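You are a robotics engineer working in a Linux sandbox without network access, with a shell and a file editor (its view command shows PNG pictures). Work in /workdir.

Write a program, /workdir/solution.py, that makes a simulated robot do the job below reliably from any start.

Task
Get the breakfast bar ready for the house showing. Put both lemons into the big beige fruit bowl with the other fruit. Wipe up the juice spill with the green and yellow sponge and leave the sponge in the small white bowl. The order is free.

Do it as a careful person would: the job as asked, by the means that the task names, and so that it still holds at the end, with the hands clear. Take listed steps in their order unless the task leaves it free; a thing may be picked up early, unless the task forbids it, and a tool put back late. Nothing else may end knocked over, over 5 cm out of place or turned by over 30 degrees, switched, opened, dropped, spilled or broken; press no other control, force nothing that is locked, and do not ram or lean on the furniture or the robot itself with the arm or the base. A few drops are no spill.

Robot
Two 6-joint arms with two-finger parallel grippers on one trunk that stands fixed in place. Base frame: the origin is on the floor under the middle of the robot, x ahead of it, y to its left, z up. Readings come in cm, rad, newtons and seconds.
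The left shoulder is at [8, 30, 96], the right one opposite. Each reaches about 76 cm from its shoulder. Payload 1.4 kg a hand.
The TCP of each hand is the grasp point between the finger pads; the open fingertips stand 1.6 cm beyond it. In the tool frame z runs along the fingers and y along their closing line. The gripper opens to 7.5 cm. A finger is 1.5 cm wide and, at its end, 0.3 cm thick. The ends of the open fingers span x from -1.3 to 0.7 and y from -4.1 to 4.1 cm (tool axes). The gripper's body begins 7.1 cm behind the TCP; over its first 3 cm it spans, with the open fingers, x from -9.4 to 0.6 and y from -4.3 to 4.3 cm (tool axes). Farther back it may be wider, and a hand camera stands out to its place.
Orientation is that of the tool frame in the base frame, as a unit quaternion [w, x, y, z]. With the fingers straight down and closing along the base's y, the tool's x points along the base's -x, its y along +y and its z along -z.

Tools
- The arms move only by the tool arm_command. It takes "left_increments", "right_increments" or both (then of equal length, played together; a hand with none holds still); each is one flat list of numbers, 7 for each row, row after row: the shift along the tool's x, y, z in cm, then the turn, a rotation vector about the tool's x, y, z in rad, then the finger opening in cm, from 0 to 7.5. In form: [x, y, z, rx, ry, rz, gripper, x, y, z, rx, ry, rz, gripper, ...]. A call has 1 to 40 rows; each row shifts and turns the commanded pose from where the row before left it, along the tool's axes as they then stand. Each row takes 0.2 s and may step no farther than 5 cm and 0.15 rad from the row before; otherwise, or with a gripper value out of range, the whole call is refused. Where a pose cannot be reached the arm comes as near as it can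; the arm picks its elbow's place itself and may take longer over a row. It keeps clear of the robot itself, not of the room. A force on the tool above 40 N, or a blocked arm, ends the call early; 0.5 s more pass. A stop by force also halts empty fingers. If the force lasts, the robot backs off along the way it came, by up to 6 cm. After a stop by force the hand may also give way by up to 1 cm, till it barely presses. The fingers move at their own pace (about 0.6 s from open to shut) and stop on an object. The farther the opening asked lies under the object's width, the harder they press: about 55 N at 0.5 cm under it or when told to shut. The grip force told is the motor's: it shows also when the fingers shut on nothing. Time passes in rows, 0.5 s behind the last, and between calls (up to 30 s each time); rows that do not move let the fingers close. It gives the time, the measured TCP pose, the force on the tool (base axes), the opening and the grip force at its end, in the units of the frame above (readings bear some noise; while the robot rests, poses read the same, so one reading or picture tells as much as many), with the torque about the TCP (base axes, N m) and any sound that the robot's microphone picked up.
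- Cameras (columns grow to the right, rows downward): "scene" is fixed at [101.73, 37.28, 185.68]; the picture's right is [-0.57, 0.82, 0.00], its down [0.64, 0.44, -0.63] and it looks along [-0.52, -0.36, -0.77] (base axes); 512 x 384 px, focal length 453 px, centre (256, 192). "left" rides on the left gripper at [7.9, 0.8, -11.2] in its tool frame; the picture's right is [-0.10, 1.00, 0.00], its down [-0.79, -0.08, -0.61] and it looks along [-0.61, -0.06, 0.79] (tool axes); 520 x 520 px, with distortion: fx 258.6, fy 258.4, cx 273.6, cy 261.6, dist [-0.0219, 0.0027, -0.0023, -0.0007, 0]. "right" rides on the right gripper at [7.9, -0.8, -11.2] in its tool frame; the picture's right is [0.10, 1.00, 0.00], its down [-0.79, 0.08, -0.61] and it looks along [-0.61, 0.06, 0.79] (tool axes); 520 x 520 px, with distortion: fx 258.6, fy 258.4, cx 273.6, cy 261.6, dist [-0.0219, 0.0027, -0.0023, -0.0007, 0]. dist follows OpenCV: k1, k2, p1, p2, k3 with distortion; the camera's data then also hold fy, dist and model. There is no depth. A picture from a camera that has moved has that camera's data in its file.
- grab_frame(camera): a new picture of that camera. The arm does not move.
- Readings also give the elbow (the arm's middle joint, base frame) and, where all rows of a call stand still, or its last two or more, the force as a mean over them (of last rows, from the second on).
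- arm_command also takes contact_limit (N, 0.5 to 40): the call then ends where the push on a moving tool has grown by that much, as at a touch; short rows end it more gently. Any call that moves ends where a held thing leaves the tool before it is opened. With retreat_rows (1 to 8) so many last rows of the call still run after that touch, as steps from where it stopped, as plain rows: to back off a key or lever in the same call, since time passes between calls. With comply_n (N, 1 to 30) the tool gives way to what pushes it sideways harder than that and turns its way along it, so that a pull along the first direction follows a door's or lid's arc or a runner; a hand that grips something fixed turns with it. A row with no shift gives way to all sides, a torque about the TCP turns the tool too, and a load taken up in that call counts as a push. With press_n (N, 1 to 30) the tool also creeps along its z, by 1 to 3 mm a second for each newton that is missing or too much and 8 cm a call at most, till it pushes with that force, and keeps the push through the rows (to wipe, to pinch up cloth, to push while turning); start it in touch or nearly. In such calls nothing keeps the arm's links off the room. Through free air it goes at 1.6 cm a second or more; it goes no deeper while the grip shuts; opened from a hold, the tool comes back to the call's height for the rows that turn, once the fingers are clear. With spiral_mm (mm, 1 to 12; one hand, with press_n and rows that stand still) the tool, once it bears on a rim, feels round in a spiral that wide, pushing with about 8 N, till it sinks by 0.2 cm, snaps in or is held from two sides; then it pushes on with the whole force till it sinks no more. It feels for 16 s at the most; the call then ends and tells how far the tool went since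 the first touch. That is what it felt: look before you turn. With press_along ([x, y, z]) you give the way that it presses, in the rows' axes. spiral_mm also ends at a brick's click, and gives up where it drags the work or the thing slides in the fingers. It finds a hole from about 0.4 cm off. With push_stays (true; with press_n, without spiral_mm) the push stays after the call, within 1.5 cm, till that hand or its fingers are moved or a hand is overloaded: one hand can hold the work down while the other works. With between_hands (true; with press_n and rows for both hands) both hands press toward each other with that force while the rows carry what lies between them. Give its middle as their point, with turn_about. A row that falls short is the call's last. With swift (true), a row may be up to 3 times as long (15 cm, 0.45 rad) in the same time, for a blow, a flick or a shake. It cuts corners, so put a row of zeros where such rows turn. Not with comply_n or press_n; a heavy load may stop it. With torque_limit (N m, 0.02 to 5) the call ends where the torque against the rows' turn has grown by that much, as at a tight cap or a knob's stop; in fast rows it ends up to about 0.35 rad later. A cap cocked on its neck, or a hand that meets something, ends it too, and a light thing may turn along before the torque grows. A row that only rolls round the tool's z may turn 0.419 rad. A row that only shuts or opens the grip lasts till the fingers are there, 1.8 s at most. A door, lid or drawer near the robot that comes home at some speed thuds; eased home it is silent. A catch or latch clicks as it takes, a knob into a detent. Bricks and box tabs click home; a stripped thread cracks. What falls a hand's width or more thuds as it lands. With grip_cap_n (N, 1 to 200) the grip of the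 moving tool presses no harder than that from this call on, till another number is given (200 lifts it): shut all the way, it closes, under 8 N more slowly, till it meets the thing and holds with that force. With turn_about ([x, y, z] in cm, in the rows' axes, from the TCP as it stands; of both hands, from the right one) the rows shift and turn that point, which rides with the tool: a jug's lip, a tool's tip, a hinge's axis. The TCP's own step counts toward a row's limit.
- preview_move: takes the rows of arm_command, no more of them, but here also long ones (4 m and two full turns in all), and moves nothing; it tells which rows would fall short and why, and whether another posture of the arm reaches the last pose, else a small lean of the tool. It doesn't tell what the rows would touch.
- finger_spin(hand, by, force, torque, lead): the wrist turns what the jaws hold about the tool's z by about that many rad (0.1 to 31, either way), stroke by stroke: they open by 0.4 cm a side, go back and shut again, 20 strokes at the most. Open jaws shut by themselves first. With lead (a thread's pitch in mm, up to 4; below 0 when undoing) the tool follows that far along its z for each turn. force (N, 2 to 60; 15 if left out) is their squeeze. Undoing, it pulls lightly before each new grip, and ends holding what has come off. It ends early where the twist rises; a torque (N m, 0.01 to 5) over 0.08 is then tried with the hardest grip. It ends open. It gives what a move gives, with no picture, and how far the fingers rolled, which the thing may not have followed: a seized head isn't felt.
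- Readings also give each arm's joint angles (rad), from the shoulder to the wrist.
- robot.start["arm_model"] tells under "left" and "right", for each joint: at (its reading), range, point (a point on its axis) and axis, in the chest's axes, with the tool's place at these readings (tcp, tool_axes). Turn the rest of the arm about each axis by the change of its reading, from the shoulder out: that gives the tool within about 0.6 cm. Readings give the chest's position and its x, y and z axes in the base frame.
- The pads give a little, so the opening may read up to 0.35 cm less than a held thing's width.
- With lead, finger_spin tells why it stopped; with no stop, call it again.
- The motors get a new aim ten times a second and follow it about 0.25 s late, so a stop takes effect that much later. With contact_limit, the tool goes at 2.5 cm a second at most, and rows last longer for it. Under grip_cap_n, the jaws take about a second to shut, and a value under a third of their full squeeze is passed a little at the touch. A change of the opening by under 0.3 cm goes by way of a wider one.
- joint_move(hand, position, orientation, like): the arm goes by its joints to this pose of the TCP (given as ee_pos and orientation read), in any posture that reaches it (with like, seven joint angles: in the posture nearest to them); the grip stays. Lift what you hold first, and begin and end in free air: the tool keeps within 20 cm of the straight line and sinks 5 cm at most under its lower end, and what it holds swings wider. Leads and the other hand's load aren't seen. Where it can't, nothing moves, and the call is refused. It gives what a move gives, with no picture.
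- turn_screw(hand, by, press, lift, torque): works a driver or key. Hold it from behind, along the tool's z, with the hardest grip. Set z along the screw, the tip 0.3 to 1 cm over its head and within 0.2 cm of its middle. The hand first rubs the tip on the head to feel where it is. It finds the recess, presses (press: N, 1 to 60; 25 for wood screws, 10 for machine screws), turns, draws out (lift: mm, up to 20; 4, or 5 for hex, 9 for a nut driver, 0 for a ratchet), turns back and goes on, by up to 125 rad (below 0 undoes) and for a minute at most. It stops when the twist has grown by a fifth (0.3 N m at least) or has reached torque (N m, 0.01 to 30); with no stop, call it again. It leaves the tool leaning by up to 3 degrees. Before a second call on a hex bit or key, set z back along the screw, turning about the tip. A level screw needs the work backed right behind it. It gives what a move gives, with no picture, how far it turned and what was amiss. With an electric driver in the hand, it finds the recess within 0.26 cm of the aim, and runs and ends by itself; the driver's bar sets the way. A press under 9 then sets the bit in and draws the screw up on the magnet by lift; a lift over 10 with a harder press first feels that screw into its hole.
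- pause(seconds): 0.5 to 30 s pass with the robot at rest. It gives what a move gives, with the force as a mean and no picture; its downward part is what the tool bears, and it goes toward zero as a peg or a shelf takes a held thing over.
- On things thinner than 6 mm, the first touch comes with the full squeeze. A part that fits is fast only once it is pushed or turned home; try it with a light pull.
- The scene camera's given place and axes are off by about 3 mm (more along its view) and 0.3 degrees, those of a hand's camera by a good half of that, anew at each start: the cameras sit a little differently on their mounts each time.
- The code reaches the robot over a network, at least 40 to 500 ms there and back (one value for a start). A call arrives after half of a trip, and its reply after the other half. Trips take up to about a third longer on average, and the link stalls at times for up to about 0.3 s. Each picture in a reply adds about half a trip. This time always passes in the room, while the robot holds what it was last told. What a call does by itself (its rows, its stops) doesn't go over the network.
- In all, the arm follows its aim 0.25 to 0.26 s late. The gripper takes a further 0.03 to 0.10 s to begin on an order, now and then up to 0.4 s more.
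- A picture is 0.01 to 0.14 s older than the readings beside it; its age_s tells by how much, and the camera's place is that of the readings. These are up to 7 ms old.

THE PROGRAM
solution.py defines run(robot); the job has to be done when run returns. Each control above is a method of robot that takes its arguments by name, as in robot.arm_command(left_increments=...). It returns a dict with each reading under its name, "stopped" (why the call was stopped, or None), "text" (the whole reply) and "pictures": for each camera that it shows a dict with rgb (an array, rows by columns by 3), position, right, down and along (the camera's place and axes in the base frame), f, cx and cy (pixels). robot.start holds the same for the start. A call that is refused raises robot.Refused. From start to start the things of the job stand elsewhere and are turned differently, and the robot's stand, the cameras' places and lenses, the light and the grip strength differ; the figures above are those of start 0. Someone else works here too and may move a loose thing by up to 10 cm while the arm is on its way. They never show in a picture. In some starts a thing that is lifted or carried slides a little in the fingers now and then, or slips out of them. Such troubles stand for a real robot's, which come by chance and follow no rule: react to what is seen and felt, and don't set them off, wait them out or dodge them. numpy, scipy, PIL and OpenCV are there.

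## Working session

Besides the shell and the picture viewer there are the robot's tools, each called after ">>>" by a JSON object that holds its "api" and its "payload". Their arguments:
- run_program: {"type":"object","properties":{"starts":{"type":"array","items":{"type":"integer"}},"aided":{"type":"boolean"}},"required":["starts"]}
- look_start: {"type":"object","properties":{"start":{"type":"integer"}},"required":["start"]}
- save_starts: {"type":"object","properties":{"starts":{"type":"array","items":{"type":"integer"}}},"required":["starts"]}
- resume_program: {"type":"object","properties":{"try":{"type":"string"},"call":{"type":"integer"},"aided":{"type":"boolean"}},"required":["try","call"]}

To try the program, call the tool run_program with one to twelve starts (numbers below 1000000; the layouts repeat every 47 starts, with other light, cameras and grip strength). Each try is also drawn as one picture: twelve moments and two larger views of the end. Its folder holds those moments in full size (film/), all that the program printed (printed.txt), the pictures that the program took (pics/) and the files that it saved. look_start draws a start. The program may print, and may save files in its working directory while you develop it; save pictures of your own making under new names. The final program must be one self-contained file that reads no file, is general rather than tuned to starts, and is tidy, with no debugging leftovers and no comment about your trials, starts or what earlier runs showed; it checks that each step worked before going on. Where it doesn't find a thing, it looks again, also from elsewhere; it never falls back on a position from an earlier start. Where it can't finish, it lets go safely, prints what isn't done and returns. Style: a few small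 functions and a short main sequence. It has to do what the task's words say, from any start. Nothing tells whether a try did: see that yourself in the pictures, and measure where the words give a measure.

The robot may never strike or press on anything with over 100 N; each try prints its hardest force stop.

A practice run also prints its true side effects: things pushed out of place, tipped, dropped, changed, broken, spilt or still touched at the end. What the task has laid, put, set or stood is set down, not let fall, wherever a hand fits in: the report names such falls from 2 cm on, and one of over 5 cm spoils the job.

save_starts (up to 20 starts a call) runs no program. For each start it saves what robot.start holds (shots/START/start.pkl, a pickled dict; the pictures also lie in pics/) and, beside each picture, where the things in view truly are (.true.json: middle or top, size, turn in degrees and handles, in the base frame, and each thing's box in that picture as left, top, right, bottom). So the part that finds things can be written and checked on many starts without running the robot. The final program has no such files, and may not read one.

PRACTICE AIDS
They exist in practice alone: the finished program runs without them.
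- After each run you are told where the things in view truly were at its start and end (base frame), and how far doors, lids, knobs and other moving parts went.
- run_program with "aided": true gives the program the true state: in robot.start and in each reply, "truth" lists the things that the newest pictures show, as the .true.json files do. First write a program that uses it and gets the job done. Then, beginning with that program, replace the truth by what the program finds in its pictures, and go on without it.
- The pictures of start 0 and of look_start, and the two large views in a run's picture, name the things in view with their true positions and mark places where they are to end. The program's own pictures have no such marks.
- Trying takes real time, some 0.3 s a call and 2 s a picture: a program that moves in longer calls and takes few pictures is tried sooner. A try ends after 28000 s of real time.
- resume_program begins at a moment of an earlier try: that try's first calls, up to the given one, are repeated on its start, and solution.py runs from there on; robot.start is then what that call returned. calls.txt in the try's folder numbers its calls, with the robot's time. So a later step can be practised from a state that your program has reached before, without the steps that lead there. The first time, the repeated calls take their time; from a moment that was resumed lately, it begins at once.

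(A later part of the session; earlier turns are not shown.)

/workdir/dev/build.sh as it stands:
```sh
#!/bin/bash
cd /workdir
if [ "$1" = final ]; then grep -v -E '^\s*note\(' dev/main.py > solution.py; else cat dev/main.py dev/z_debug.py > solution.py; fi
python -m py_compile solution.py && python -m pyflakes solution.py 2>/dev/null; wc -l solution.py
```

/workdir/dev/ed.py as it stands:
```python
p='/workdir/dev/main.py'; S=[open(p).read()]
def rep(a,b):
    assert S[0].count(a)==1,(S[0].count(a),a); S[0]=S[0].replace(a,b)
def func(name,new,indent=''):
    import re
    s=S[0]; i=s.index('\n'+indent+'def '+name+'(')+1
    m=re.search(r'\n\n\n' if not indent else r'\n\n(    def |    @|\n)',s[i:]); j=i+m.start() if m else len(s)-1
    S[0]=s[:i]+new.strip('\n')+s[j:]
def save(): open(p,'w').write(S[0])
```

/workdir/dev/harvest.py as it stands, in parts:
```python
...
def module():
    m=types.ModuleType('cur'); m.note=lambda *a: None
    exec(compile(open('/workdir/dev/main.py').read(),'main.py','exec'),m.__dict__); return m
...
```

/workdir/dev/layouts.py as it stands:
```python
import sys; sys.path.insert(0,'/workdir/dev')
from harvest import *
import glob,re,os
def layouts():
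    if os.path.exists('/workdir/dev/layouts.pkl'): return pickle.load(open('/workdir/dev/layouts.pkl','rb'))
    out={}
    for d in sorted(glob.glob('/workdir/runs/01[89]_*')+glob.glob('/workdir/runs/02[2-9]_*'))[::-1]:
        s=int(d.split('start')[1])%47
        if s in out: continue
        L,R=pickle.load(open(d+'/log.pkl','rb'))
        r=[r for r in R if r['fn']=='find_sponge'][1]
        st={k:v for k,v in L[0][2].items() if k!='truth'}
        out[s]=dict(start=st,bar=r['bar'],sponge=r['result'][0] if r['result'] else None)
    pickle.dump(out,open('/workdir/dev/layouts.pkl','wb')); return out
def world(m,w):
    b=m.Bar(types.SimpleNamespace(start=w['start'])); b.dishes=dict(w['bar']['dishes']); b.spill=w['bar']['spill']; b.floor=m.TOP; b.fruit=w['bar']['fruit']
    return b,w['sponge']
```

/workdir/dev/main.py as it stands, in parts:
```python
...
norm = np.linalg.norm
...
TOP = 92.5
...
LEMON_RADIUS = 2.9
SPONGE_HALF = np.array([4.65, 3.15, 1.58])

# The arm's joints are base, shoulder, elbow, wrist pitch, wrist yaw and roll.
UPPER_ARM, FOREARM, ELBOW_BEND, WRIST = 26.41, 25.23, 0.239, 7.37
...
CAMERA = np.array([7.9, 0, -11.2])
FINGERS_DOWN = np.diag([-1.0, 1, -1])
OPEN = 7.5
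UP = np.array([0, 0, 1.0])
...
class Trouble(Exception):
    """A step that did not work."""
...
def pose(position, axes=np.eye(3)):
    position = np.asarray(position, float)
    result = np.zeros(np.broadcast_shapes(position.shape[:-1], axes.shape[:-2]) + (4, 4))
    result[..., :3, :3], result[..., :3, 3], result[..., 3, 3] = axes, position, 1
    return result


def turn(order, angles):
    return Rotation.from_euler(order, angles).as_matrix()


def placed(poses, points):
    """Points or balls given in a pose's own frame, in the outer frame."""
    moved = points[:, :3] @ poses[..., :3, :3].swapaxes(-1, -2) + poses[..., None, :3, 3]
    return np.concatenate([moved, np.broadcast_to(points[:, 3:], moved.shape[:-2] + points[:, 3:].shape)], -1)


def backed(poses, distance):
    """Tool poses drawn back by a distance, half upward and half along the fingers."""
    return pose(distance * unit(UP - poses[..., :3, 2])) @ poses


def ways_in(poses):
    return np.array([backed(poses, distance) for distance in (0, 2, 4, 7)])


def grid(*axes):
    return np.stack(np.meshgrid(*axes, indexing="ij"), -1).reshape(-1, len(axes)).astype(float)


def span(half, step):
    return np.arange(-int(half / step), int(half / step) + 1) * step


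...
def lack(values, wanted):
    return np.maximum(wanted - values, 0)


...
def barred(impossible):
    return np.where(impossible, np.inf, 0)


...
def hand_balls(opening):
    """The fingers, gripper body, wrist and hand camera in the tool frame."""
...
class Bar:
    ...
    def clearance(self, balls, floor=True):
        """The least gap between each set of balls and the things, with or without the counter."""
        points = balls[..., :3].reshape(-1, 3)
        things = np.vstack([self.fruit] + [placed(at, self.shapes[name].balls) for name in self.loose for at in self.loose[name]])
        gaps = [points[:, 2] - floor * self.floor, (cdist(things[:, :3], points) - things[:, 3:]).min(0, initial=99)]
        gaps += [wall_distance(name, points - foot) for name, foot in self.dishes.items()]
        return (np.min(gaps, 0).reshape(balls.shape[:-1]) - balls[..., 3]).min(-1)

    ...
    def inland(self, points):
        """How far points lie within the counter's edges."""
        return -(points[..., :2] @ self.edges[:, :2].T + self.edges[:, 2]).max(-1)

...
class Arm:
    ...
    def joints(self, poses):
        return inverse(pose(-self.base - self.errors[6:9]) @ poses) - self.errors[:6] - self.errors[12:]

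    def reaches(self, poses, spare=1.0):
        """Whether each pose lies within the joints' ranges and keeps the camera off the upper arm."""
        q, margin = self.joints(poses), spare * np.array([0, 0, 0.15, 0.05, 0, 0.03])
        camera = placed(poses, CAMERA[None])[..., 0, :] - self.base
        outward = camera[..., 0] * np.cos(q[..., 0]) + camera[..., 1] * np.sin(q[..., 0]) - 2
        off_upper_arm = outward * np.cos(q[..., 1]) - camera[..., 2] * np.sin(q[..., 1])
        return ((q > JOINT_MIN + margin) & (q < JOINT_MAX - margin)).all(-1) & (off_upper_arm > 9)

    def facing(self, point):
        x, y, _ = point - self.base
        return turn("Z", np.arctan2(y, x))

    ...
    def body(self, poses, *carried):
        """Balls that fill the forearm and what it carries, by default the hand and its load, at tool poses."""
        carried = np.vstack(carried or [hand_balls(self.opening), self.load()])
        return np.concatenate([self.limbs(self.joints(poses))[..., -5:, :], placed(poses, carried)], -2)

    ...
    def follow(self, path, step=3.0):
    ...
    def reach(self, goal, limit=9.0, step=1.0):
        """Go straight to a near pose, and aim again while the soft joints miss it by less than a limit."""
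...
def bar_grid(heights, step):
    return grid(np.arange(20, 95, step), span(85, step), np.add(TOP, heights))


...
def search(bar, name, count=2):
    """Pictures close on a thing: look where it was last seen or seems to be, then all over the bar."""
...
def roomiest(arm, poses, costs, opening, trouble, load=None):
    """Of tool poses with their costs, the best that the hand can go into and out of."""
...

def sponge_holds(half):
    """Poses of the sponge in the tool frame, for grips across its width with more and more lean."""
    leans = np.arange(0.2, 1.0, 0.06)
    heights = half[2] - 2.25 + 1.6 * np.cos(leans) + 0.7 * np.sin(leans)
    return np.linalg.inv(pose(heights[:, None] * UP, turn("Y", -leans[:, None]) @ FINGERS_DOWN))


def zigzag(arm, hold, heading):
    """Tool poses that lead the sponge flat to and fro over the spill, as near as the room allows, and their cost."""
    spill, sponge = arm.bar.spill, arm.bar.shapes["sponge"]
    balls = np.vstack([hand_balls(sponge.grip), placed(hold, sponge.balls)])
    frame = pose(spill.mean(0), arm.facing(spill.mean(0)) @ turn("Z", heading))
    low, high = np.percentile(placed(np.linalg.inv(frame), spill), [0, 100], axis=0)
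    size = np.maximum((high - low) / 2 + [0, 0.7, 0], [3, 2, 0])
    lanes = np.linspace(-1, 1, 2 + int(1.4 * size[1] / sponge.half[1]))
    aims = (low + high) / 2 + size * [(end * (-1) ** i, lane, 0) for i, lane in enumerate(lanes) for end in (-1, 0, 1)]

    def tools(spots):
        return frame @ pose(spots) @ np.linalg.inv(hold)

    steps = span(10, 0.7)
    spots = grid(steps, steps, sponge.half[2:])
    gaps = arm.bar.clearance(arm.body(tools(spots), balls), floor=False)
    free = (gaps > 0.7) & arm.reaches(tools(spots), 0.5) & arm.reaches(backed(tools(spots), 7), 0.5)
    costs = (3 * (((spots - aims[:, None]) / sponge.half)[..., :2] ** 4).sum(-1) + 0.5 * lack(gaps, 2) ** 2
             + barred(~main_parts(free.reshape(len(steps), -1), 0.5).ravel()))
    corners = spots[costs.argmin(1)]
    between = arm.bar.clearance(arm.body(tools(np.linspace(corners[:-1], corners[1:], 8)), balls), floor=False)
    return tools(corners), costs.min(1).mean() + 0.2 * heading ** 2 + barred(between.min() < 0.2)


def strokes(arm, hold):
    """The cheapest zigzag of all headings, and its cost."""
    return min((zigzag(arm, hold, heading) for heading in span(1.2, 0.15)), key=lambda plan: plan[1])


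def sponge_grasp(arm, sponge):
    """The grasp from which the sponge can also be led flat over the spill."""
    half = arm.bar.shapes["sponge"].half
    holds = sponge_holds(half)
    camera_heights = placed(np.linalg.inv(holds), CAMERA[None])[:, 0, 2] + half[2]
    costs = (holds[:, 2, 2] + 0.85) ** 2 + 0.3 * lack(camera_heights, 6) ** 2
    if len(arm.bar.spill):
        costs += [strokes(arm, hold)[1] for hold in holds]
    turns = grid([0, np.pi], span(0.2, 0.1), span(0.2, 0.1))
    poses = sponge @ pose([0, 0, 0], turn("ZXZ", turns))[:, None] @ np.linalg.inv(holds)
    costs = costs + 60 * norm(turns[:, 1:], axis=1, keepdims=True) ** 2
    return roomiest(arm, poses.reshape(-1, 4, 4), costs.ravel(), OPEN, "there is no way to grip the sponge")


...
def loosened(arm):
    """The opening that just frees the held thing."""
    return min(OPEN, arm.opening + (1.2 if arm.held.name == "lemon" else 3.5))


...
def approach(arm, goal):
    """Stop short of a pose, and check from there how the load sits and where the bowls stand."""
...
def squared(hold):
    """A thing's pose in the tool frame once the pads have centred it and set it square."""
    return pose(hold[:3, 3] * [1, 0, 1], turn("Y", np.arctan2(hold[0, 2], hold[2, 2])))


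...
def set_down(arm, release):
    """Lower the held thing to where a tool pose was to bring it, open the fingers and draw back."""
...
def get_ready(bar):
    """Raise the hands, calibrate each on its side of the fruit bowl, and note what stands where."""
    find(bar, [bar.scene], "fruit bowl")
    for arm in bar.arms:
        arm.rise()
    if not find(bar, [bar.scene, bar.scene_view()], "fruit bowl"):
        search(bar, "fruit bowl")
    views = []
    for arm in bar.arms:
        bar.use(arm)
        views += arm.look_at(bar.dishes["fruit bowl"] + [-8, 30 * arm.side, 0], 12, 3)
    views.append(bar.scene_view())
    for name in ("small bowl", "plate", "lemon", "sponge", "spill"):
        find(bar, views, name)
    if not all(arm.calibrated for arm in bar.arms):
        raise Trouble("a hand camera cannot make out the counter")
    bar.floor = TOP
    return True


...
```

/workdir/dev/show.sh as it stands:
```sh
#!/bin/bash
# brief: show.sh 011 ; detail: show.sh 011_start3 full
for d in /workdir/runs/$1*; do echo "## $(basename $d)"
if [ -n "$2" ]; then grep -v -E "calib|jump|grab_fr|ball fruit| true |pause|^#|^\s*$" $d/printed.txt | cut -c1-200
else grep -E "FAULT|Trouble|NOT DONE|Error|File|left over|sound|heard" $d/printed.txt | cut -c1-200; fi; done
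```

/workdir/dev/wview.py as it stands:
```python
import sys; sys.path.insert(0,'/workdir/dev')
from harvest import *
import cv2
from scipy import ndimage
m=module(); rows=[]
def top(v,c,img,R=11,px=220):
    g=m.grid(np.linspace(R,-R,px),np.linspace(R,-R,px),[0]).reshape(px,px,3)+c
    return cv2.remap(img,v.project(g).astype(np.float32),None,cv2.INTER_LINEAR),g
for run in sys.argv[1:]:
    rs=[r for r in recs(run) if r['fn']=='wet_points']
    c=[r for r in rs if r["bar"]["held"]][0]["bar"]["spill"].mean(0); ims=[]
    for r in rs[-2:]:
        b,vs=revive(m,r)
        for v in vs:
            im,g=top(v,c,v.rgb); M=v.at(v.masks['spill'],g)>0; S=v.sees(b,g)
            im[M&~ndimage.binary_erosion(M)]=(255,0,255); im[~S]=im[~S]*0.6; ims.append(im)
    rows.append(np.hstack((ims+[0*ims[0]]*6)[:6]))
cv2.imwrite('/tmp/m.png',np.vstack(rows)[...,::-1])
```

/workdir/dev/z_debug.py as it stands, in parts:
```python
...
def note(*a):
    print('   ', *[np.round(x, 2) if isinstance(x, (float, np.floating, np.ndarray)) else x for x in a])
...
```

```bash
cd /workdir/dev; cp main.py old/main_024.py; cat > /tmp/e.py <<'E'
from ed import *
s=S[0]; i=s.index('def sponge_holds'); j=s.index('def zigzag'); S[0]=s[:i]+s[j:]
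func('sponge_grasp','''
def sponge_holds(arm):
    """Poses of the sponge in the tool frame, for grips with more and more lean, and the cost of wiping with each."""
    leans = np.arange(0.2, 1.0, 0.06)
    heights = arm.bar.shapes["sponge"].half[2] - 2.25 + 1.6 * np.cos(leans) + 0.7 * np.sin(leans)
    holds = np.linalg.inv(pose(heights[:, None] * UP, turn("Y", -leans[:, None]) @ FINGERS_DOWN))
    return holds, np.array([strokes(arm, hold)[1] if len(arm.bar.spill) else 0 for hold in holds])


def sponge_grasp(arm, sponge):
    """The grasp from which the sponge can also be led flat over the spill, or else the surest one."""
    holds, wiping = sponge_holds(arm)
    camera_heights = placed(np.linalg.inv(holds), CAMERA[None])[:, 0, 2] + arm.bar.shapes["sponge"].half[2]
    costs = (holds[:, 2, 2] + 0.85) ** 2 + 0.3 * lack(camera_heights, 6) ** 2 + wiping.clip(max=wiping.min() + 6)
    turns = grid([0, np.pi], span(0.2, 0.1), span(0.2, 0.1))
    poses = sponge @ pose([0, 0, 0], turn("ZXZ", turns))[:, None] @ np.linalg.inv(holds)
    costs = costs + 60 * norm(turns[:, 1:], axis=1, keepdims=True) ** 2
    return roomiest(arm, poses.reshape(-1, 4, 4), costs.ravel(), OPEN, "there is no way to grip the sponge")


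def sponge_rest(arm, wanted):
    """The tool pose that lays the held sponge on a dry, roomy spot where it can be taken with the wanted hold."""
    bar, spots = arm.bar, bar_grid(arm.held.half[2:], 2.0)
    spots = spots[(bar.inland(spots) > 7) & (cdist(spots, bar.spill).min(1) > 7), None]
    places = pose(spots, arm.facing(bar.spill.mean(0)) @ turn("Z", span(0.6, 0.3)[:, None])).reshape(-1, 4, 4)
    ways = ways_in(places @ np.linalg.inv(wanted))
    gaps = bar.clearance(arm.body(ways, hand_balls(OPEN), placed(wanted, arm.held.balls)), floor=False).min(0)
    costs = lack(gaps, 3) + 0.1 * norm((places - arm.taken_at)[:, :3, 3], axis=1) + barred(~arm.reaches(ways).all(0))
    return roomiest(arm, places @ np.linalg.inv(arm.hold), costs, loosened(arm), "there is no room to lay the sponge")
''')
func('wipe','''
def drop_poor_hold(arm, cost):
    """If another hold would wipe at a much lower cost, lay the sponge down to be taken anew."""
    holds, costs = sponge_holds(arm)
    if cost >= costs.min() + POOR_HOLD:
        rest = sponge_rest(arm, holds[costs.argmin()])
        set_down(arm, rest)
        arm.bar.last_seen["sponge"] = [rest[:3, 3]]
        raise Trouble("the spill cannot be reached with this hold")


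def wipe(arm, depth):
    """Lead the held sponge over the spill and back again; the soft arm presses it by aiming a depth too low."""
    path, cost = strokes(arm, arm.hold)
    note("strokes", np.arccos(-arm.hold[2, 2]), cost, path[0, :3, 1], str((placed(path, arm.hold[None, :3, 3])[:, 0, :2] - arm.bar.spill.mean(0)[:2]).round(1).tolist()).replace(" ", ""))
    if cost >= POOR_HOLD:
        drop_poor_hold(arm, cost)
    first = arm.bar.clearance(arm.body(ways_in(path)), floor=False).min(0).clip(max=2.5).argmax()
    start, pressed = path[first], pose(-depth * UP) @ [*path[first:], *path[::-1], *path[:first + 1]]
    approach(arm, start)
    arm.reach(backed(start, 2), limit=3)
    arm.bar.wipes += 1
    arm.follow(arm.joints(np.array([start, *pressed, start, backed(start, 7)])), step=1.2)
''')
S[0]=S[0].replace('drop_poor_hold','give_up_poor_hold')
rep("SPONGE_HALF = np.array([4.65, 3.15, 1.58])\n","SPONGE_HALF = np.array([4.65, 3.15, 1.58])\nPOOR_HOLD = 4  # the cost of a wipe that misses a good part of the spill\n")
save()
E
PYTHONPATH=. python /tmp/e.py; ./build.sh; cat > /tmp/f3.py <<'E'
import sys; sys.path.insert(0,'/workdir/dev')
from layouts import *
m=module(); W=layouts(); last={}
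m.note=lambda *a: last.update(t=a[2]) if a[0]=='plan' else None
sh0=m.sponge_holds
for s in (1,2,4,7,27,30,14,3):
    b,sp=world(m,W[s]); arm=b.arms[0]; t=time.time(); H=sh0(arm); m.sponge_holds=lambda a:H; print(s,sp[:2,3],'%.1f s'%(time.time()-t))
    for a in (-90,-82,-75,75,82):
        P=m.pose(sp[:3,3],m.turn('Z',np.radians(a))); arm.held=None
        g=m.sponge_grasp(arm,P); t1=last['t']
        arm.held,arm.hold,arm.taken_at,arm.opening=b.shapes['sponge'],m.squared(np.linalg.inv(g)@P),g,4.1
        c=m.strokes(arm,arm.hold)[1]; out='  %d plan %.1f lean %.2f tilt %.2f cost %.1f'%(a,t1,np.arccos(-arm.hold[2,2]),g[2,1],c)
        if c>=H[1].min()+4:
            t=time.time(); r=m.sponge_rest(arm,H[0][H[1].argmin()]); P=r@arm.hold; out+=' -> rest %s %s %.1f (%.1fs)'%(P[:3,3],P[:2,0],last['t'],time.time()-t)
            arm.held=None; g=m.sponge_grasp(arm,P); h=m.squared(np.linalg.inv(g)@P); out+=' plan %.1f cost %.1f'%(last['t'],m.strokes(arm,h)[1])
        print(out,flush=True)
E
python /tmp/f3.py; grep "dish small" ../runs/024_start25/printed.txt | head -3
```

```text
1212 solution.py
1 [ 56.12 -25.55] 4.4 s
  -90 plan 15.6 lean 0.48 tilt -0.19 cost 69.8 -> rest [ 56.   -26.    94.08] [ 0.98 -0.22] 0.1 (3.5s) plan 1.3 cost 0.8
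  -82 plan 9.3 lean 0.78 tilt 0.19 cost 0.9
  -75 plan 5.7 lean 0.76 tilt 0.10 cost 1.1
  75 plan 10.2 lean 0.52 tilt -0.10 cost 43.5 -> rest [ 56.   -26.    94.08] [1.   0.08] 0.1 (1.0s) plan 1.3 cost 0.8
  82 plan 11.2 lean 0.40 tilt -0.20 cost 321.1 -> rest [ 54.   -26.    94.08] [1.   0.08] 0.2 (1.8s) plan 1.3 cost 0.8
2 [ 45.91 -19.77] 4.4 s
  -90 plan 7.1 lean 0.38 tilt -0.10 cost 462.3 -> rest [ 46.   -20.    94.08] [ 0.99 -0.14] 0.1 (1.4s) plan 1.3 cost 0.7
  -82 plan 7.7 lean 0.39 tilt -0.10 cost 386.2 -> rest [ 46.   -20.    94.08] [ 0.91 -0.42] 0.1 (0.3s) plan 1.3 cost 0.7
  -75 plan 4.5 lean 0.82 tilt 0.10 cost 0.6
  75 plan 5.2 lean 0.76 tilt -0.10 cost 1.2
  82 plan 6.7 lean 0.38 tilt 0.00 cost 462.3 -> rest [ 46.   -20.    94.08] [ 0.99 -0.14] 0.1 (2.0s) plan 1.3 cost 0.7
4 [ 47.  -18.9] 4.4 s
  -90 plan 7.0 lean 0.38 tilt -0.10 cost 367.4 -> rest [ 48.   -18.    94.08] [ 0.91 -0.41] 0.2 (2.2s) plan 1.3 cost 0.7
  -82 plan 7.6 lean 0.39 tilt -0.10 cost 305.0 -> rest [ 48.   -18.    94.08] [0.72 0.7 ] 0.2 (0.3s) plan 1.3 cost 0.7
  -75 plan 5.4 lean 0.76 tilt 0.20 cost 0.9
  75 plan 2.1 lean 0.74 tilt 0.00 cost 1.3
  82 plan 4.5 lean 0.76 tilt -0.10 cost 0.9
7 [ 53.4  -18.78] 4.2 s
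  -90 plan 3.9 lean 0.81 tilt -0.10 cost 1.9
  -82 plan 6.7 lean 0.82 tilt -0.20 cost 1.8
  -75 plan 9.1 lean 0.78 tilt 0.19 cost 2.2
  75 plan 3.9 lean 0.79 tilt -0.10 cost 2.1
  82 plan 3.3 lean 0.80 tilt -0.10 cost 1.9
27 [ 52.95 -16.14] 4.2 s
  -90 plan 4.3 lean 0.80 tilt 0.00 cost 0.9
  -82 plan 10.4 lean 0.52 tilt -0.20 cost 74.6 -> rest [ 52.   -16.    94.08] [0.97 0.25] 0.1 (4.0s) plan 1.5 cost 0.9
  -75 plan 12.2 lean 0.48 tilt -0.19 cost 181.9 -> rest [ 52.   -16.    94.08] [ 1.   -0.05] 0.1 (0.4s) plan 1.5 cost 0.9
  75 plan 1.5 lean 0.80 tilt 0.00 cost 0.9
  82 plan 2.1 lean 0.80 tilt 0.00 cost 0.9
30 [ 51.84 -24.8 ] 4.2 s
  -90 plan 10.0 lean 0.62 tilt -0.20 cost 10.4 -> rest [ 52.   -24.    94.08] [ 0.87 -0.49] 0.1 (2.6s) plan 1.1 cost 0.5
  -82 plan 7.1 lean 0.84 tilt 0.19 cost 0.4
  -75 plan 4.3 lean 0.82 tilt 0.10 cost 0.4
  75 plan 7.6 lean 0.44 tilt -0.10 cost 102.8 -> rest [ 52.   -24.    94.08] [ 0.98 -0.21] 0.1 (0.4s) plan 1.1 cost 0.5
  82 plan 6.7 lean 0.72 tilt -0.20 cost 1.7
14 [ 53.91 -25.23] 4.2 s
  -90 plan 6.1 lean 0.82 tilt -0.10 cost 1.5
  -82 plan 8.5 lean 0.78 tilt 0.19 cost 2.0
  -75 plan 5.9 lean 0.76 tilt 0.10 cost 2.2
  75 plan 3.2 lean 0.80 tilt -0.10 cost 1.9
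  82 plan 4.0 lean 0.81 tilt -0.10 cost 1.8
3 [ 53.69 -22.99] 4.0 s
  -90 plan 6.2 lean 0.88 tilt -0.10 cost 1.2
  -82 plan 9.1 lean 0.90 tilt -0.19 cost 0.8
  -75 plan 6.2 lean 0.88 tilt 0.10 cost 1.2
  75 plan 2.9 lean 0.86 tilt 0.00 cost 1.4
  82 plan 4.4 lean 0.87 tilt -0.10 cost 1.3
    dish small bowl [38.2 54.2 92.5] 0.53 7
    dish small bowl [ 55.6 -50.8  92.5] 0.92 3
    dish small bowl [ 55.4 -51.   92.5] 1.25 3
```

```bash
cd /workdir/dev; cat > /tmp/e.py <<'E'
from ed import *
rep('''    bar.floor = TOP
    return True''','''    if "small bowl" not in bar.dishes:
        with suppress(Missing):
            search(bar, "small bowl")
    bar.floor = TOP
    return True''')
save()
E
PYTHONPATH=. python /tmp/e.py; ./build.sh
```

```text
1215 solution.py
```

>>> {"api": "run_program", "payload": {"starts": [27,74,121,168,71,118,25,72,68,67,73,114]}}

```text
start 27: the program ran to its end; ended at 515 s after 258 calls; force stops 0; side effects: none; picture: runs/025_start27/film.png
truly, at the start (base frame, cm): lemon middle [55.2, 43.7, 96.2], turned 63.0 degrees; fruit bowl middle [67.0, 11.0, 100.5], turned 90.0 degrees; lemon middle [64.5, 41.8, 95.8], turned 140.0 degrees; sponge middle [52.6, -16.7, 94.1]; cereal bowl middle [59.0, -36.7, 95.9], turned 77.0 degrees; side plate middle [61.0, 41.0, 93.5], turned 90.0 degrees
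truly, at the end (base frame, cm): lemon middle [56.6, 18.3, 104.2], turned 58.0 degrees; fruit bowl middle [67.0, 11.0, 100.5], turned 90.0 degrees; lemon middle [55.0, 9.6, 103.0], turned 127.0 degrees; sponge middle [59.3, -36.9, 96.5]; cereal bowl middle [59.0, -36.7, 95.9], turned 77.0 degrees; side plate middle [61.0, 41.0, 93.5], turned 90.0 degrees; orange middle [63.1, 20.2, 101.6], turned -50.0 degrees; apple middle [59.4, 13.8, 100.0], turned -153.0 degrees; orange middle [66.0, 15.4, 97.7], turned 90.0 degrees; orange middle [59.2, 4.4, 101.8], turned 22.0 degrees

start 74: the program ran to its end; ended at 590 s after 255 calls; force stops 0; side effects: none; picture: runs/025_start74/film.png
truly, at the start (base frame, cm): lemon middle [55.2, 43.7, 96.2], turned 63.0 degrees; fruit bowl middle [67.0, 11.0, 100.5], turned 90.0 degrees; lemon middle [64.5, 41.8, 95.8], turned 140.0 degrees; sponge middle [52.6, -16.7, 94.1]; cereal bowl middle [59.0, -36.7, 95.9], turned 77.0 degrees; side plate middle [61.0, 41.0, 93.5], turned 90.0 degrees
truly, at the end (base frame, cm): lemon middle [56.8, 18.2, 104.7], turned 49.0 degrees; fruit bowl middle [67.0, 11.0, 100.5], turned 90.0 degrees; lemon middle [63.9, -0.3, 103.3], turned 34.0 degrees; sponge middle [59.2, -36.7, 96.5]; cereal bowl middle [59.0, -36.7, 95.9], turned 77.0 degrees; side plate middle [61.0, 41.0, 93.5], turned 90.0 degrees; orange middle [63.0, 20.1, 101.6], turned -52.0 degrees; apple middle [59.4, 13.8, 100.0], turned -152.0 degrees; orange middle [66.0, 15.4, 97.7], turned 90.0 degrees; orange middle [59.1, 4.5, 101.7], turned 22.0 degrees

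start 121: the program ran to its end; ended at 491 s after 255 calls; force stops 0; side effects: none; picture: runs/025_start121/film.png
truly, at the start (base frame, cm): lemon middle [55.2, 43.7, 96.2], turned 63.0 degrees; fruit bowl middle [67.0, 11.0, 100.5], turned 90.0 degrees; lemon middle [64.5, 41.8, 95.8], turned 140.0 degrees; sponge middle [52.6, -16.7, 94.1]; cereal bowl middle [59.0, -36.7, 95.9], turned 77.0 degrees; side plate middle [61.0, 41.0, 93.5], turned 90.0 degrees
truly, at the end (base frame, cm): lemon middle [56.7, 18.7, 104.7], turned 27.0 degrees; fruit bowl middle [67.0, 11.0, 100.5], turned 90.0 degrees; lemon middle [55.0, 9.6, 103.3], turned 113.0 degrees; sponge middle [59.1, -36.7, 96.5]; cereal bowl middle [59.0, -36.7, 95.9], turned 77.0 degrees; side plate middle [61.0, 41.0, 93.5], turned 90.0 degrees; orange middle [63.0, 20.2, 101.6], turned -51.0 degrees; apple middle [59.4, 13.8, 100.0], turned -153.0 degrees; orange middle [66.0, 15.4, 97.7], turned 89.0 degrees; orange middle [59.2, 4.5, 101.8], turned 22.0 degrees

start 168: the program ran to its end; ended at 501 s after 266 calls; force stops 0; side effects: none; picture: runs/025_start168/film.png
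truly, at the start (base frame, cm): lemon middle [55.2, 43.7, 96.2], turned 63.0 degrees; fruit bowl middle [67.0, 11.0, 100.5], turned 90.0 degrees; lemon middle [64.5, 41.8, 95.8], turned 140.0 degrees; sponge middle [52.6, -16.7, 94.1]; cereal bowl middle [59.0, -36.7, 95.9], turned 77.0 degrees; side plate middle [61.0, 41.0, 93.5], turned 90.0 degrees
truly, at the end (base frame, cm): lemon middle [56.6, 18.4, 104.2], turned 44.0 degrees; fruit bowl middle [67.0, 11.0, 100.5], turned 90.0 degrees; lemon middle [55.0, 9.6, 103.0], turned 129.0 degrees; sponge middle [59.1, -36.8, 96.5]; cereal bowl middle [59.0, -36.7, 95.9], turned 77.0 degrees; side plate middle [61.0, 41.0, 93.5], turned 90.0 degrees; orange middle [63.0, 20.2, 101.6], turned -50.0 degrees; apple middle [59.4, 13.8, 100.0], turned -153.0 degrees; orange middle [66.0, 15.4, 97.7], turned 89.0 degrees; orange middle [59.2, 4.4, 101.7], turned 21.0 degrees

start 71: the program ran to its end; ended at 452 s after 203 calls; force stops 0; side effects: none; picture: runs/025_start71/film.png
truly, at the start (base frame, cm): lemon middle [55.2, 38.7, 96.2], turned 63.0 degrees; fruit bowl middle [67.0, 6.0, 100.5], turned 90.0 degrees; lemon middle [64.5, 36.8, 95.8], turned 140.0 degrees; sponge middle [49.8, -24.2, 94.1]; cereal bowl middle [62.0, -42.0, 95.9], turned 149.0 degrees; side plate middle [61.0, 36.0, 93.5], turned 90.0 degrees; orange middle [59.2, -0.5, 101.8], turned 22.0 degrees
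truly, at the end (base frame, cm): lemon middle [56.6, 13.1, 103.8], turned 44.0 degrees; fruit bowl middle [67.0, 6.0, 100.5], turned 90.0 degrees; lemon middle [60.7, 18.1, 106.9], turned 85.0 degrees; sponge middle [62.1, -41.9, 96.5]; cereal bowl middle [62.0, -42.0, 95.9], turned 149.0 degrees; side plate middle [61.0, 36.0, 93.5], turned 90.0 degrees; orange middle [63.0, 15.2, 101.5], turned -51.0 degrees; apple middle [59.7, 8.6, 99.8], turned -147.0 degrees

start 118: the program ran to its end; ended at 401 s after 201 calls; force stops 0; side effects: none; picture: runs/025_start118/film.png
truly, at the start (base frame, cm): lemon middle [55.2, 38.7, 96.2], turned 63.0 degrees; fruit bowl middle [67.0, 6.0, 100.5], turned 90.0 degrees; lemon middle [64.5, 36.8, 95.8], turned 140.0 degrees; sponge middle [49.8, -24.2, 94.1]; cereal bowl middle [62.0, -42.0, 95.9], turned 149.0 degrees; side plate middle [61.0, 36.0, 93.5], turned 90.0 degrees; orange middle [59.2, -0.5, 101.8], turned 22.0 degrees
truly, at the end (base frame, cm): lemon middle [56.5, 13.1, 104.6], turned 59.0 degrees; fruit bowl middle [67.0, 6.0, 100.5], turned 90.0 degrees; lemon middle [54.9, 4.6, 103.1], turned 130.0 degrees; sponge middle [62.2, -42.1, 96.6]; cereal bowl middle [62.0, -42.0, 95.9], turned 149.0 degrees; side plate middle [61.0, 36.0, 93.5], turned 90.0 degrees; orange middle [62.9, 15.1, 101.6], turned -53.0 degrees; apple middle [59.3, 8.7, 100.0], turned -152.0 degrees

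start 25: the program ran to its end; ended at 395 s after 204 calls; force stops 0; side effects: none; picture: runs/025_start25/film.png
truly, at the start (base frame, cm): lemon middle [55.2, 33.7, 96.2], turned 63.0 degrees; fruit bowl middle [67.0, 1.0, 100.5], turned 90.0 degrees; lemon middle [64.5, 31.8, 95.8], turned 140.0 degrees; sponge middle [50.1, -24.6, 94.1]; cereal bowl middle [55.6, -40.6, 95.9], turned -87.0 degrees; side plate middle [61.0, 31.0, 93.5], turned 90.0 degrees; orange middle [59.2, -5.5, 101.8], turned 22.0 degrees; orange middle [62.8, 10.1, 101.6], turned -53.0 degrees; apple middle [59.3, 3.7, 100.0], turned -152.0 degrees; orange middle [65.9, 5.4, 97.7], turned 90.0 degrees; orange middle [63.5, -1.5, 97.5], turned 132.0 degrees
truly, at the end (base frame, cm): lemon middle [56.3, 7.9, 104.5], turned 77.0 degrees; fruit bowl middle [67.0, 1.0, 100.5], turned 90.0 degrees; lemon middle [55.0, -0.4, 102.9], turned 127.0 degrees; sponge middle [55.8, -40.5, 96.6]; cereal bowl middle [55.6, -40.6, 95.9], turned -87.0 degrees; side plate middle [61.0, 31.0, 93.5], turned 90.0 degrees; orange middle [63.0, 10.2, 101.6], turned -51.0 degrees; orange middle [59.2, -5.6, 101.7], turned 21.0 degrees; apple middle [59.4, 3.8, 100.0], turned -153.0 degrees

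start 72: the program ran to its end; ended at 437 s after 222 calls; force stops 0; side effects: none; picture: runs/025_start72/film.png
truly, at the start (base frame, cm): lemon middle [55.2, 33.7, 96.2], turned 63.0 degrees; fruit bowl middle [67.0, 1.0, 100.5], turned 90.0 degrees; lemon middle [64.5, 31.8, 95.8], turned 140.0 degrees; sponge middle [50.1, -24.6, 94.1]; cereal bowl middle [55.6, -40.6, 95.9], turned -87.0 degrees; side plate middle [61.0, 31.0, 93.5], turned 90.0 degrees; orange middle [59.2, -5.5, 101.8], turned 22.0 degrees; orange middle [62.8, 10.1, 101.6], turned -53.0 degrees; apple middle [59.3, 3.7, 100.0], turned -152.0 degrees; orange middle [65.9, 5.4, 97.7], turned 90.0 degrees; orange middle [63.5, -1.5, 97.5], turned 132.0 degrees
truly, at the end (base frame, cm): lemon middle [56.4, 8.0, 104.6], turned 71.0 degrees; fruit bowl middle [67.0, 1.0, 100.5], turned 90.0 degrees; lemon middle [55.2, -0.3, 103.4], turned 102.0 degrees; sponge middle [55.7, -40.6, 96.5]; cereal bowl middle [55.6, -40.6, 95.9], turned -87.0 degrees; side plate middle [61.0, 31.0, 93.5], turned 90.0 degrees; orange middle [62.9, 10.1, 101.6], turned -52.0 degrees; orange middle [59.2, -5.6, 101.8], turned 21.0 degrees; apple middle [59.4, 3.8, 100.0], turned -152.0 degrees

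start 68: the program ran to its end; ended at 459 s after 230 calls; force stops 0; side effects: none; picture: runs/025_start68/film.png
truly, at the start (base frame, cm): lemon middle [55.2, 43.7, 96.2], turned 63.0 degrees; fruit bowl middle [67.0, 11.0, 100.5], turned 90.0 degrees; lemon middle [64.5, 41.8, 95.8], turned 140.0 degrees; sponge middle [50.8, -14.9, 94.1]; cereal bowl middle [56.7, -38.6, 95.9], turned 60.0 degrees; side plate middle [61.0, 41.0, 93.5], turned 90.0 degrees
truly, at the end (base frame, cm): lemon middle [56.7, 18.4, 104.4], turned 41.0 degrees; fruit bowl middle [67.0, 11.0, 100.5], turned 90.0 degrees; lemon middle [62.9, 23.9, 106.4], turned 132.0 degrees; sponge middle [56.1, -46.7, 96.5]; cereal bowl middle [56.1, -46.6, 95.9], turned 63.0 degrees; side plate middle [61.0, 41.0, 93.5], turned 90.0 degrees; orange middle [63.0, 20.2, 101.6], turned -50.0 degrees; apple middle [59.4, 13.8, 100.0], turned -153.0 degrees; orange middle [66.0, 15.4, 97.7], turned 89.0 degrees; orange middle [59.2, 4.5, 101.8], turned 22.0 degrees

start 67: the program ran to its end; ended at 493 s after 233 calls; force stops 0; side effects: lemon was let fall 2 cm into its place; picture: runs/025_start67/film.png
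truly, at the start (base frame, cm): lemon middle [55.2, 33.7, 96.2], turned 63.0 degrees; fruit bowl middle [67.0, 1.0, 100.5], turned 90.0 degrees; lemon middle [64.5, 31.8, 95.8], turned 140.0 degrees; sponge middle [53.0, -23.0, 94.1]; cereal bowl middle [50.8, -35.9, 95.9], turned 97.0 degrees; side plate middle [61.0, 31.0, 93.5], turned 90.0 degrees; orange middle [59.2, -5.5, 101.8], turned 22.0 degrees; orange middle [62.8, 10.1, 101.6], turned -53.0 degrees; apple middle [59.3, 3.7, 100.0], turned -152.0 degrees; orange middle [65.9, 5.4, 97.7], turned 90.0 degrees
truly, at the end (base frame, cm): lemon middle [55.0, -0.5, 102.8], turned 46.0 degrees; fruit bowl middle [67.0, 1.0, 100.5], turned 90.0 degrees; lemon middle [57.0, 7.9, 104.4], turned 117.0 degrees; sponge middle [50.9, -35.8, 96.5]; cereal bowl middle [50.8, -35.9, 95.9], turned 97.0 degrees; side plate middle [61.0, 31.0, 93.5], turned 90.0 degrees; orange middle [63.2, 10.2, 101.6], turned -48.0 degrees; orange middle [59.3, -5.6, 101.8], turned 21.0 degrees

start 73: the program ran to its end; ended at 433 s after 201 calls; force stops 0; side effects: none; picture: runs/025_start73/film.png
truly, at the start (base frame, cm): lemon middle [45.2, 33.7, 96.2], turned 63.0 degrees; fruit bowl middle [57.0, 1.0, 100.5], turned 90.0 degrees; lemon middle [54.5, 31.8, 95.8], turned 140.0 degrees; sponge middle [38.1, -24.1, 94.1]; cereal bowl middle [59.7, -40.9, 95.9], turned 82.0 degrees; side plate middle [51.0, 31.0, 93.5], turned 90.0 degrees
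truly, at the end (base frame, cm): lemon middle [46.6, 8.4, 104.2], turned 39.0 degrees; fruit bowl middle [57.0, 1.0, 100.5], turned 90.0 degrees; lemon middle [45.0, -0.2, 103.0], turned 138.0 degrees; sponge middle [60.4, -41.0, 96.6]; cereal bowl middle [60.1, -41.0, 95.9], turned 77.0 degrees; side plate middle [51.0, 31.0, 93.5], turned 90.0 degrees; orange middle [53.1, 10.2, 101.6], turned -50.0 degrees; orange middle [49.2, -5.5, 101.7], turned 22.0 degrees; apple middle [49.5, 3.8, 100.0], turned -154.0 degrees; apple middle [57.9, -6.9, 99.6], turned -100.0 degrees; orange middle [56.0, 5.4, 97.7], turned 89.0 degrees; orange middle [53.5, -1.5, 97.5], turned 132.0 degrees

start 114: the program ran to its end; ended at 562 s after 251 calls; force stops 0; side effects: none; picture: runs/025_start114/film.png
truly, at the start (base frame, cm): lemon middle [55.2, 33.7, 96.2], turned 63.0 degrees; fruit bowl middle [67.0, 1.0, 100.5], turned 90.0 degrees; lemon middle [64.5, 31.8, 95.8], turned 140.0 degrees; sponge middle [53.0, -23.0, 94.1]; cereal bowl middle [50.8, -35.9, 95.9], turned 97.0 degrees; side plate middle [61.0, 31.0, 93.5], turned 90.0 degrees; orange middle [59.2, -5.5, 101.8], turned 22.0 degrees; orange middle [62.8, 10.1, 101.6], turned -53.0 degrees; apple middle [59.3, 3.7, 100.0], turned -152.0 degrees; orange middle [65.9, 5.4, 97.7], turned 90.0 degrees; orange middle [63.5, -1.5, 97.5], turned 132.0 degrees
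truly, at the end (base frame, cm): lemon middle [56.3, 8.0, 104.4], turned 59.0 degrees; fruit bowl middle [67.0, 1.0, 100.5], turned 90.0 degrees; lemon middle [60.0, 12.6, 106.7], turned 61.0 degrees; sponge middle [50.8, -35.9, 96.5]; cereal bowl middle [50.8, -35.9, 95.9], turned 97.0 degrees; side plate middle [61.0, 31.0, 93.5], turned 90.0 degrees; orange middle [63.0, 10.2, 101.6], turned -52.0 degrees; orange middle [59.1, -5.5, 101.7], turned 22.0 degrees
```

```bash
cd /workdir; dev/show.sh 025; grep -E "strokes" runs/025_start{27,74,114,67}/printed.txt runs/024_start20/printed.txt | cut -c1-260; python dev/wview.py 025_start27 025_start168 025_start114 025_start67 024_start20 025_start72
```

```text
## 025_start114
    left over 0 83 83
    left over 0 54 54
    left over 0 0 0
## 025_start118
    left over 0 10 0
## 025_start121
Trouble: the spill cannot be reached with this hold
    left over 0 0 0
## 025_start168
Trouble: the spill cannot be reached with this hold
    left over 0 0 0
## 025_start25
    left over 0 1 0
## 025_start27
Trouble: the spill cannot be reached with this hold
    left over 0 0 0
## 025_start67
    left over 0 29 29
    left over 0 0 0
## 025_start68
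Trouble: the small bowl is no longer where it was
    left over 0 10 0
## 025_start71
    left over 0 0 0
## 025_start72
    left over 0 18 18
    left over 0 0 0
## 025_start73
    left over 0 0 0
## 025_start74
Trouble: the spill cannot be reached with this hold
    left over 0 0 0
runs/025_start27/printed.txt:    strokes 0.49 165.97 [-0.39  0.92  0.  ] [[-10.7,0.0],[-10.7,0.0],[-10.7,0.0],[-10.7,0.0],[-10.7,0.0],[-10.7,0.0],[-10.7,0.0],[-10.7,0.0],[-10.7,0.0],[-11.2,1.3],[-11.2,1.3],[-11.2,1.3]]
runs/025_start27/printed.txt:    strokes 0.82 0.67 [-0.39  0.92  0.  ] [[-1.7,-6.8],[0.6,-5.1],[1.0,-4.1],[0.5,-1.3],[0.5,-1.3],[-3.3,-2.9],[-4.7,0.3],[-1.5,1.7],[0.1,1.6],[-1.4,3.2],[-3.6,3.0],[-6.7,3.2]]
runs/025_start74/printed.txt:    strokes 0.44 437.02 [-0.66  0.76  0.  ] [[-12.9,-0.1],[-12.9,-0.1],[-12.9,-0.1],[-12.9,-0.1],[-12.9,-0.1],[-12.9,-0.1],[-12.9,-0.1],[-12.9,-0.1],[-12.9,-0.1],[-13.3,1.4],[-13.3,1.4],[-12.9,-0.1]]
runs/025_start74/printed.txt:    strokes 0.82 0.82 [-0.26  0.97  0.  ] [[-2.6,-6.5],[0.8,-5.6],[1.3,-4.7],[0.4,-1.4],[0.4,-1.4],[-3.7,-2.4],[-4.6,0.9],[-1.2,1.8],[-0.4,1.4],[-0.7,2.7],[-3.8,3.3],[-6.7,3.3]]
runs/025_start114/printed.txt:    strokes 0.83 1.65 [0.21 0.98 0.  ] [[-2.8,-3.0],[-2.1,-3.1],[1.3,-3.9],[0.9,-2.3],[-0.4,-2.1],[-4.4,-0.5],[-4.0,1.6],[0.1,0.7],[0.8,0.5],[0.4,2.1],[0.4,2.1],[-1.6,2.5]]
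runs/025_start114/printed.txt:    strokes 0.83 2.74 [0.33 0.94 0.  ] [[-3.0,-6.4],[-3.0,-6.4],[-1.7,-6.8],[0.1,-6.0],[-1.9,-5.3],[-3.6,-3.9],[-4.2,-1.5],[-0.9,-2.6],[-0.3,-2.9],[-0.9,-0.4],[-0.9,-0.4],[-1.6,-0.2],[-1.3,0.5],[-1.3,0.5],[-1.3,0.5]]
runs/025_start114/printed.txt:    strokes 0.83 1.47 [-0.15  0.99  0.  ] [[-2.6,-1.8],[0.3,-2.1],[0.3,-2.1],[0.2,-1.4],[-2.7,-1.1],[-5.5,-0.8]]
runs/025_start67/printed.txt:    strokes 0.83 0.95 [0.19 0.98 0.  ] [[-3.6,-3.6],[-2.7,-3.0],[1.4,-3.8],[1.5,-3.2],[-0.4,-2.1],[-3.8,-1.4],[-3.8,2.2],[0.3,1.4],[1.0,1.2],[0.5,2.7],[0.5,2.7],[-4.9,3.8]]
runs/025_start67/printed.txt:    strokes 0.83 0.54 [0.44 0.9  0.  ] [[-1.6,-0.0],[-0.6,0.3],[0.6,-0.3],[0.6,1.3],[0.3,2.2],[-1.6,3.1]]
runs/024_start20/printed.txt:    strokes 0.82 1.45 [0.21 0.98 0.  ] [[-2.9,-3.7],[-2.1,-3.1],[1.3,-3.9],[0.9,-2.3],[-0.4,-2.1],[-4.4,-0.5],[-4.0,1.6],[0.3,1.4],[0.8,0.5],[0.4,2.1],[0.4,2.1],[-2.3,2.6]]
runs/024_start20/printed.txt:    strokes 0.82 1.84 [-0.16  0.99  0.  ] [[-3.2,-1.9],[-0.4,-2.2],[0.3,-2.1],[0.2,-1.4],[-3.3,-1.2],[-5.5,-0.9]]
```

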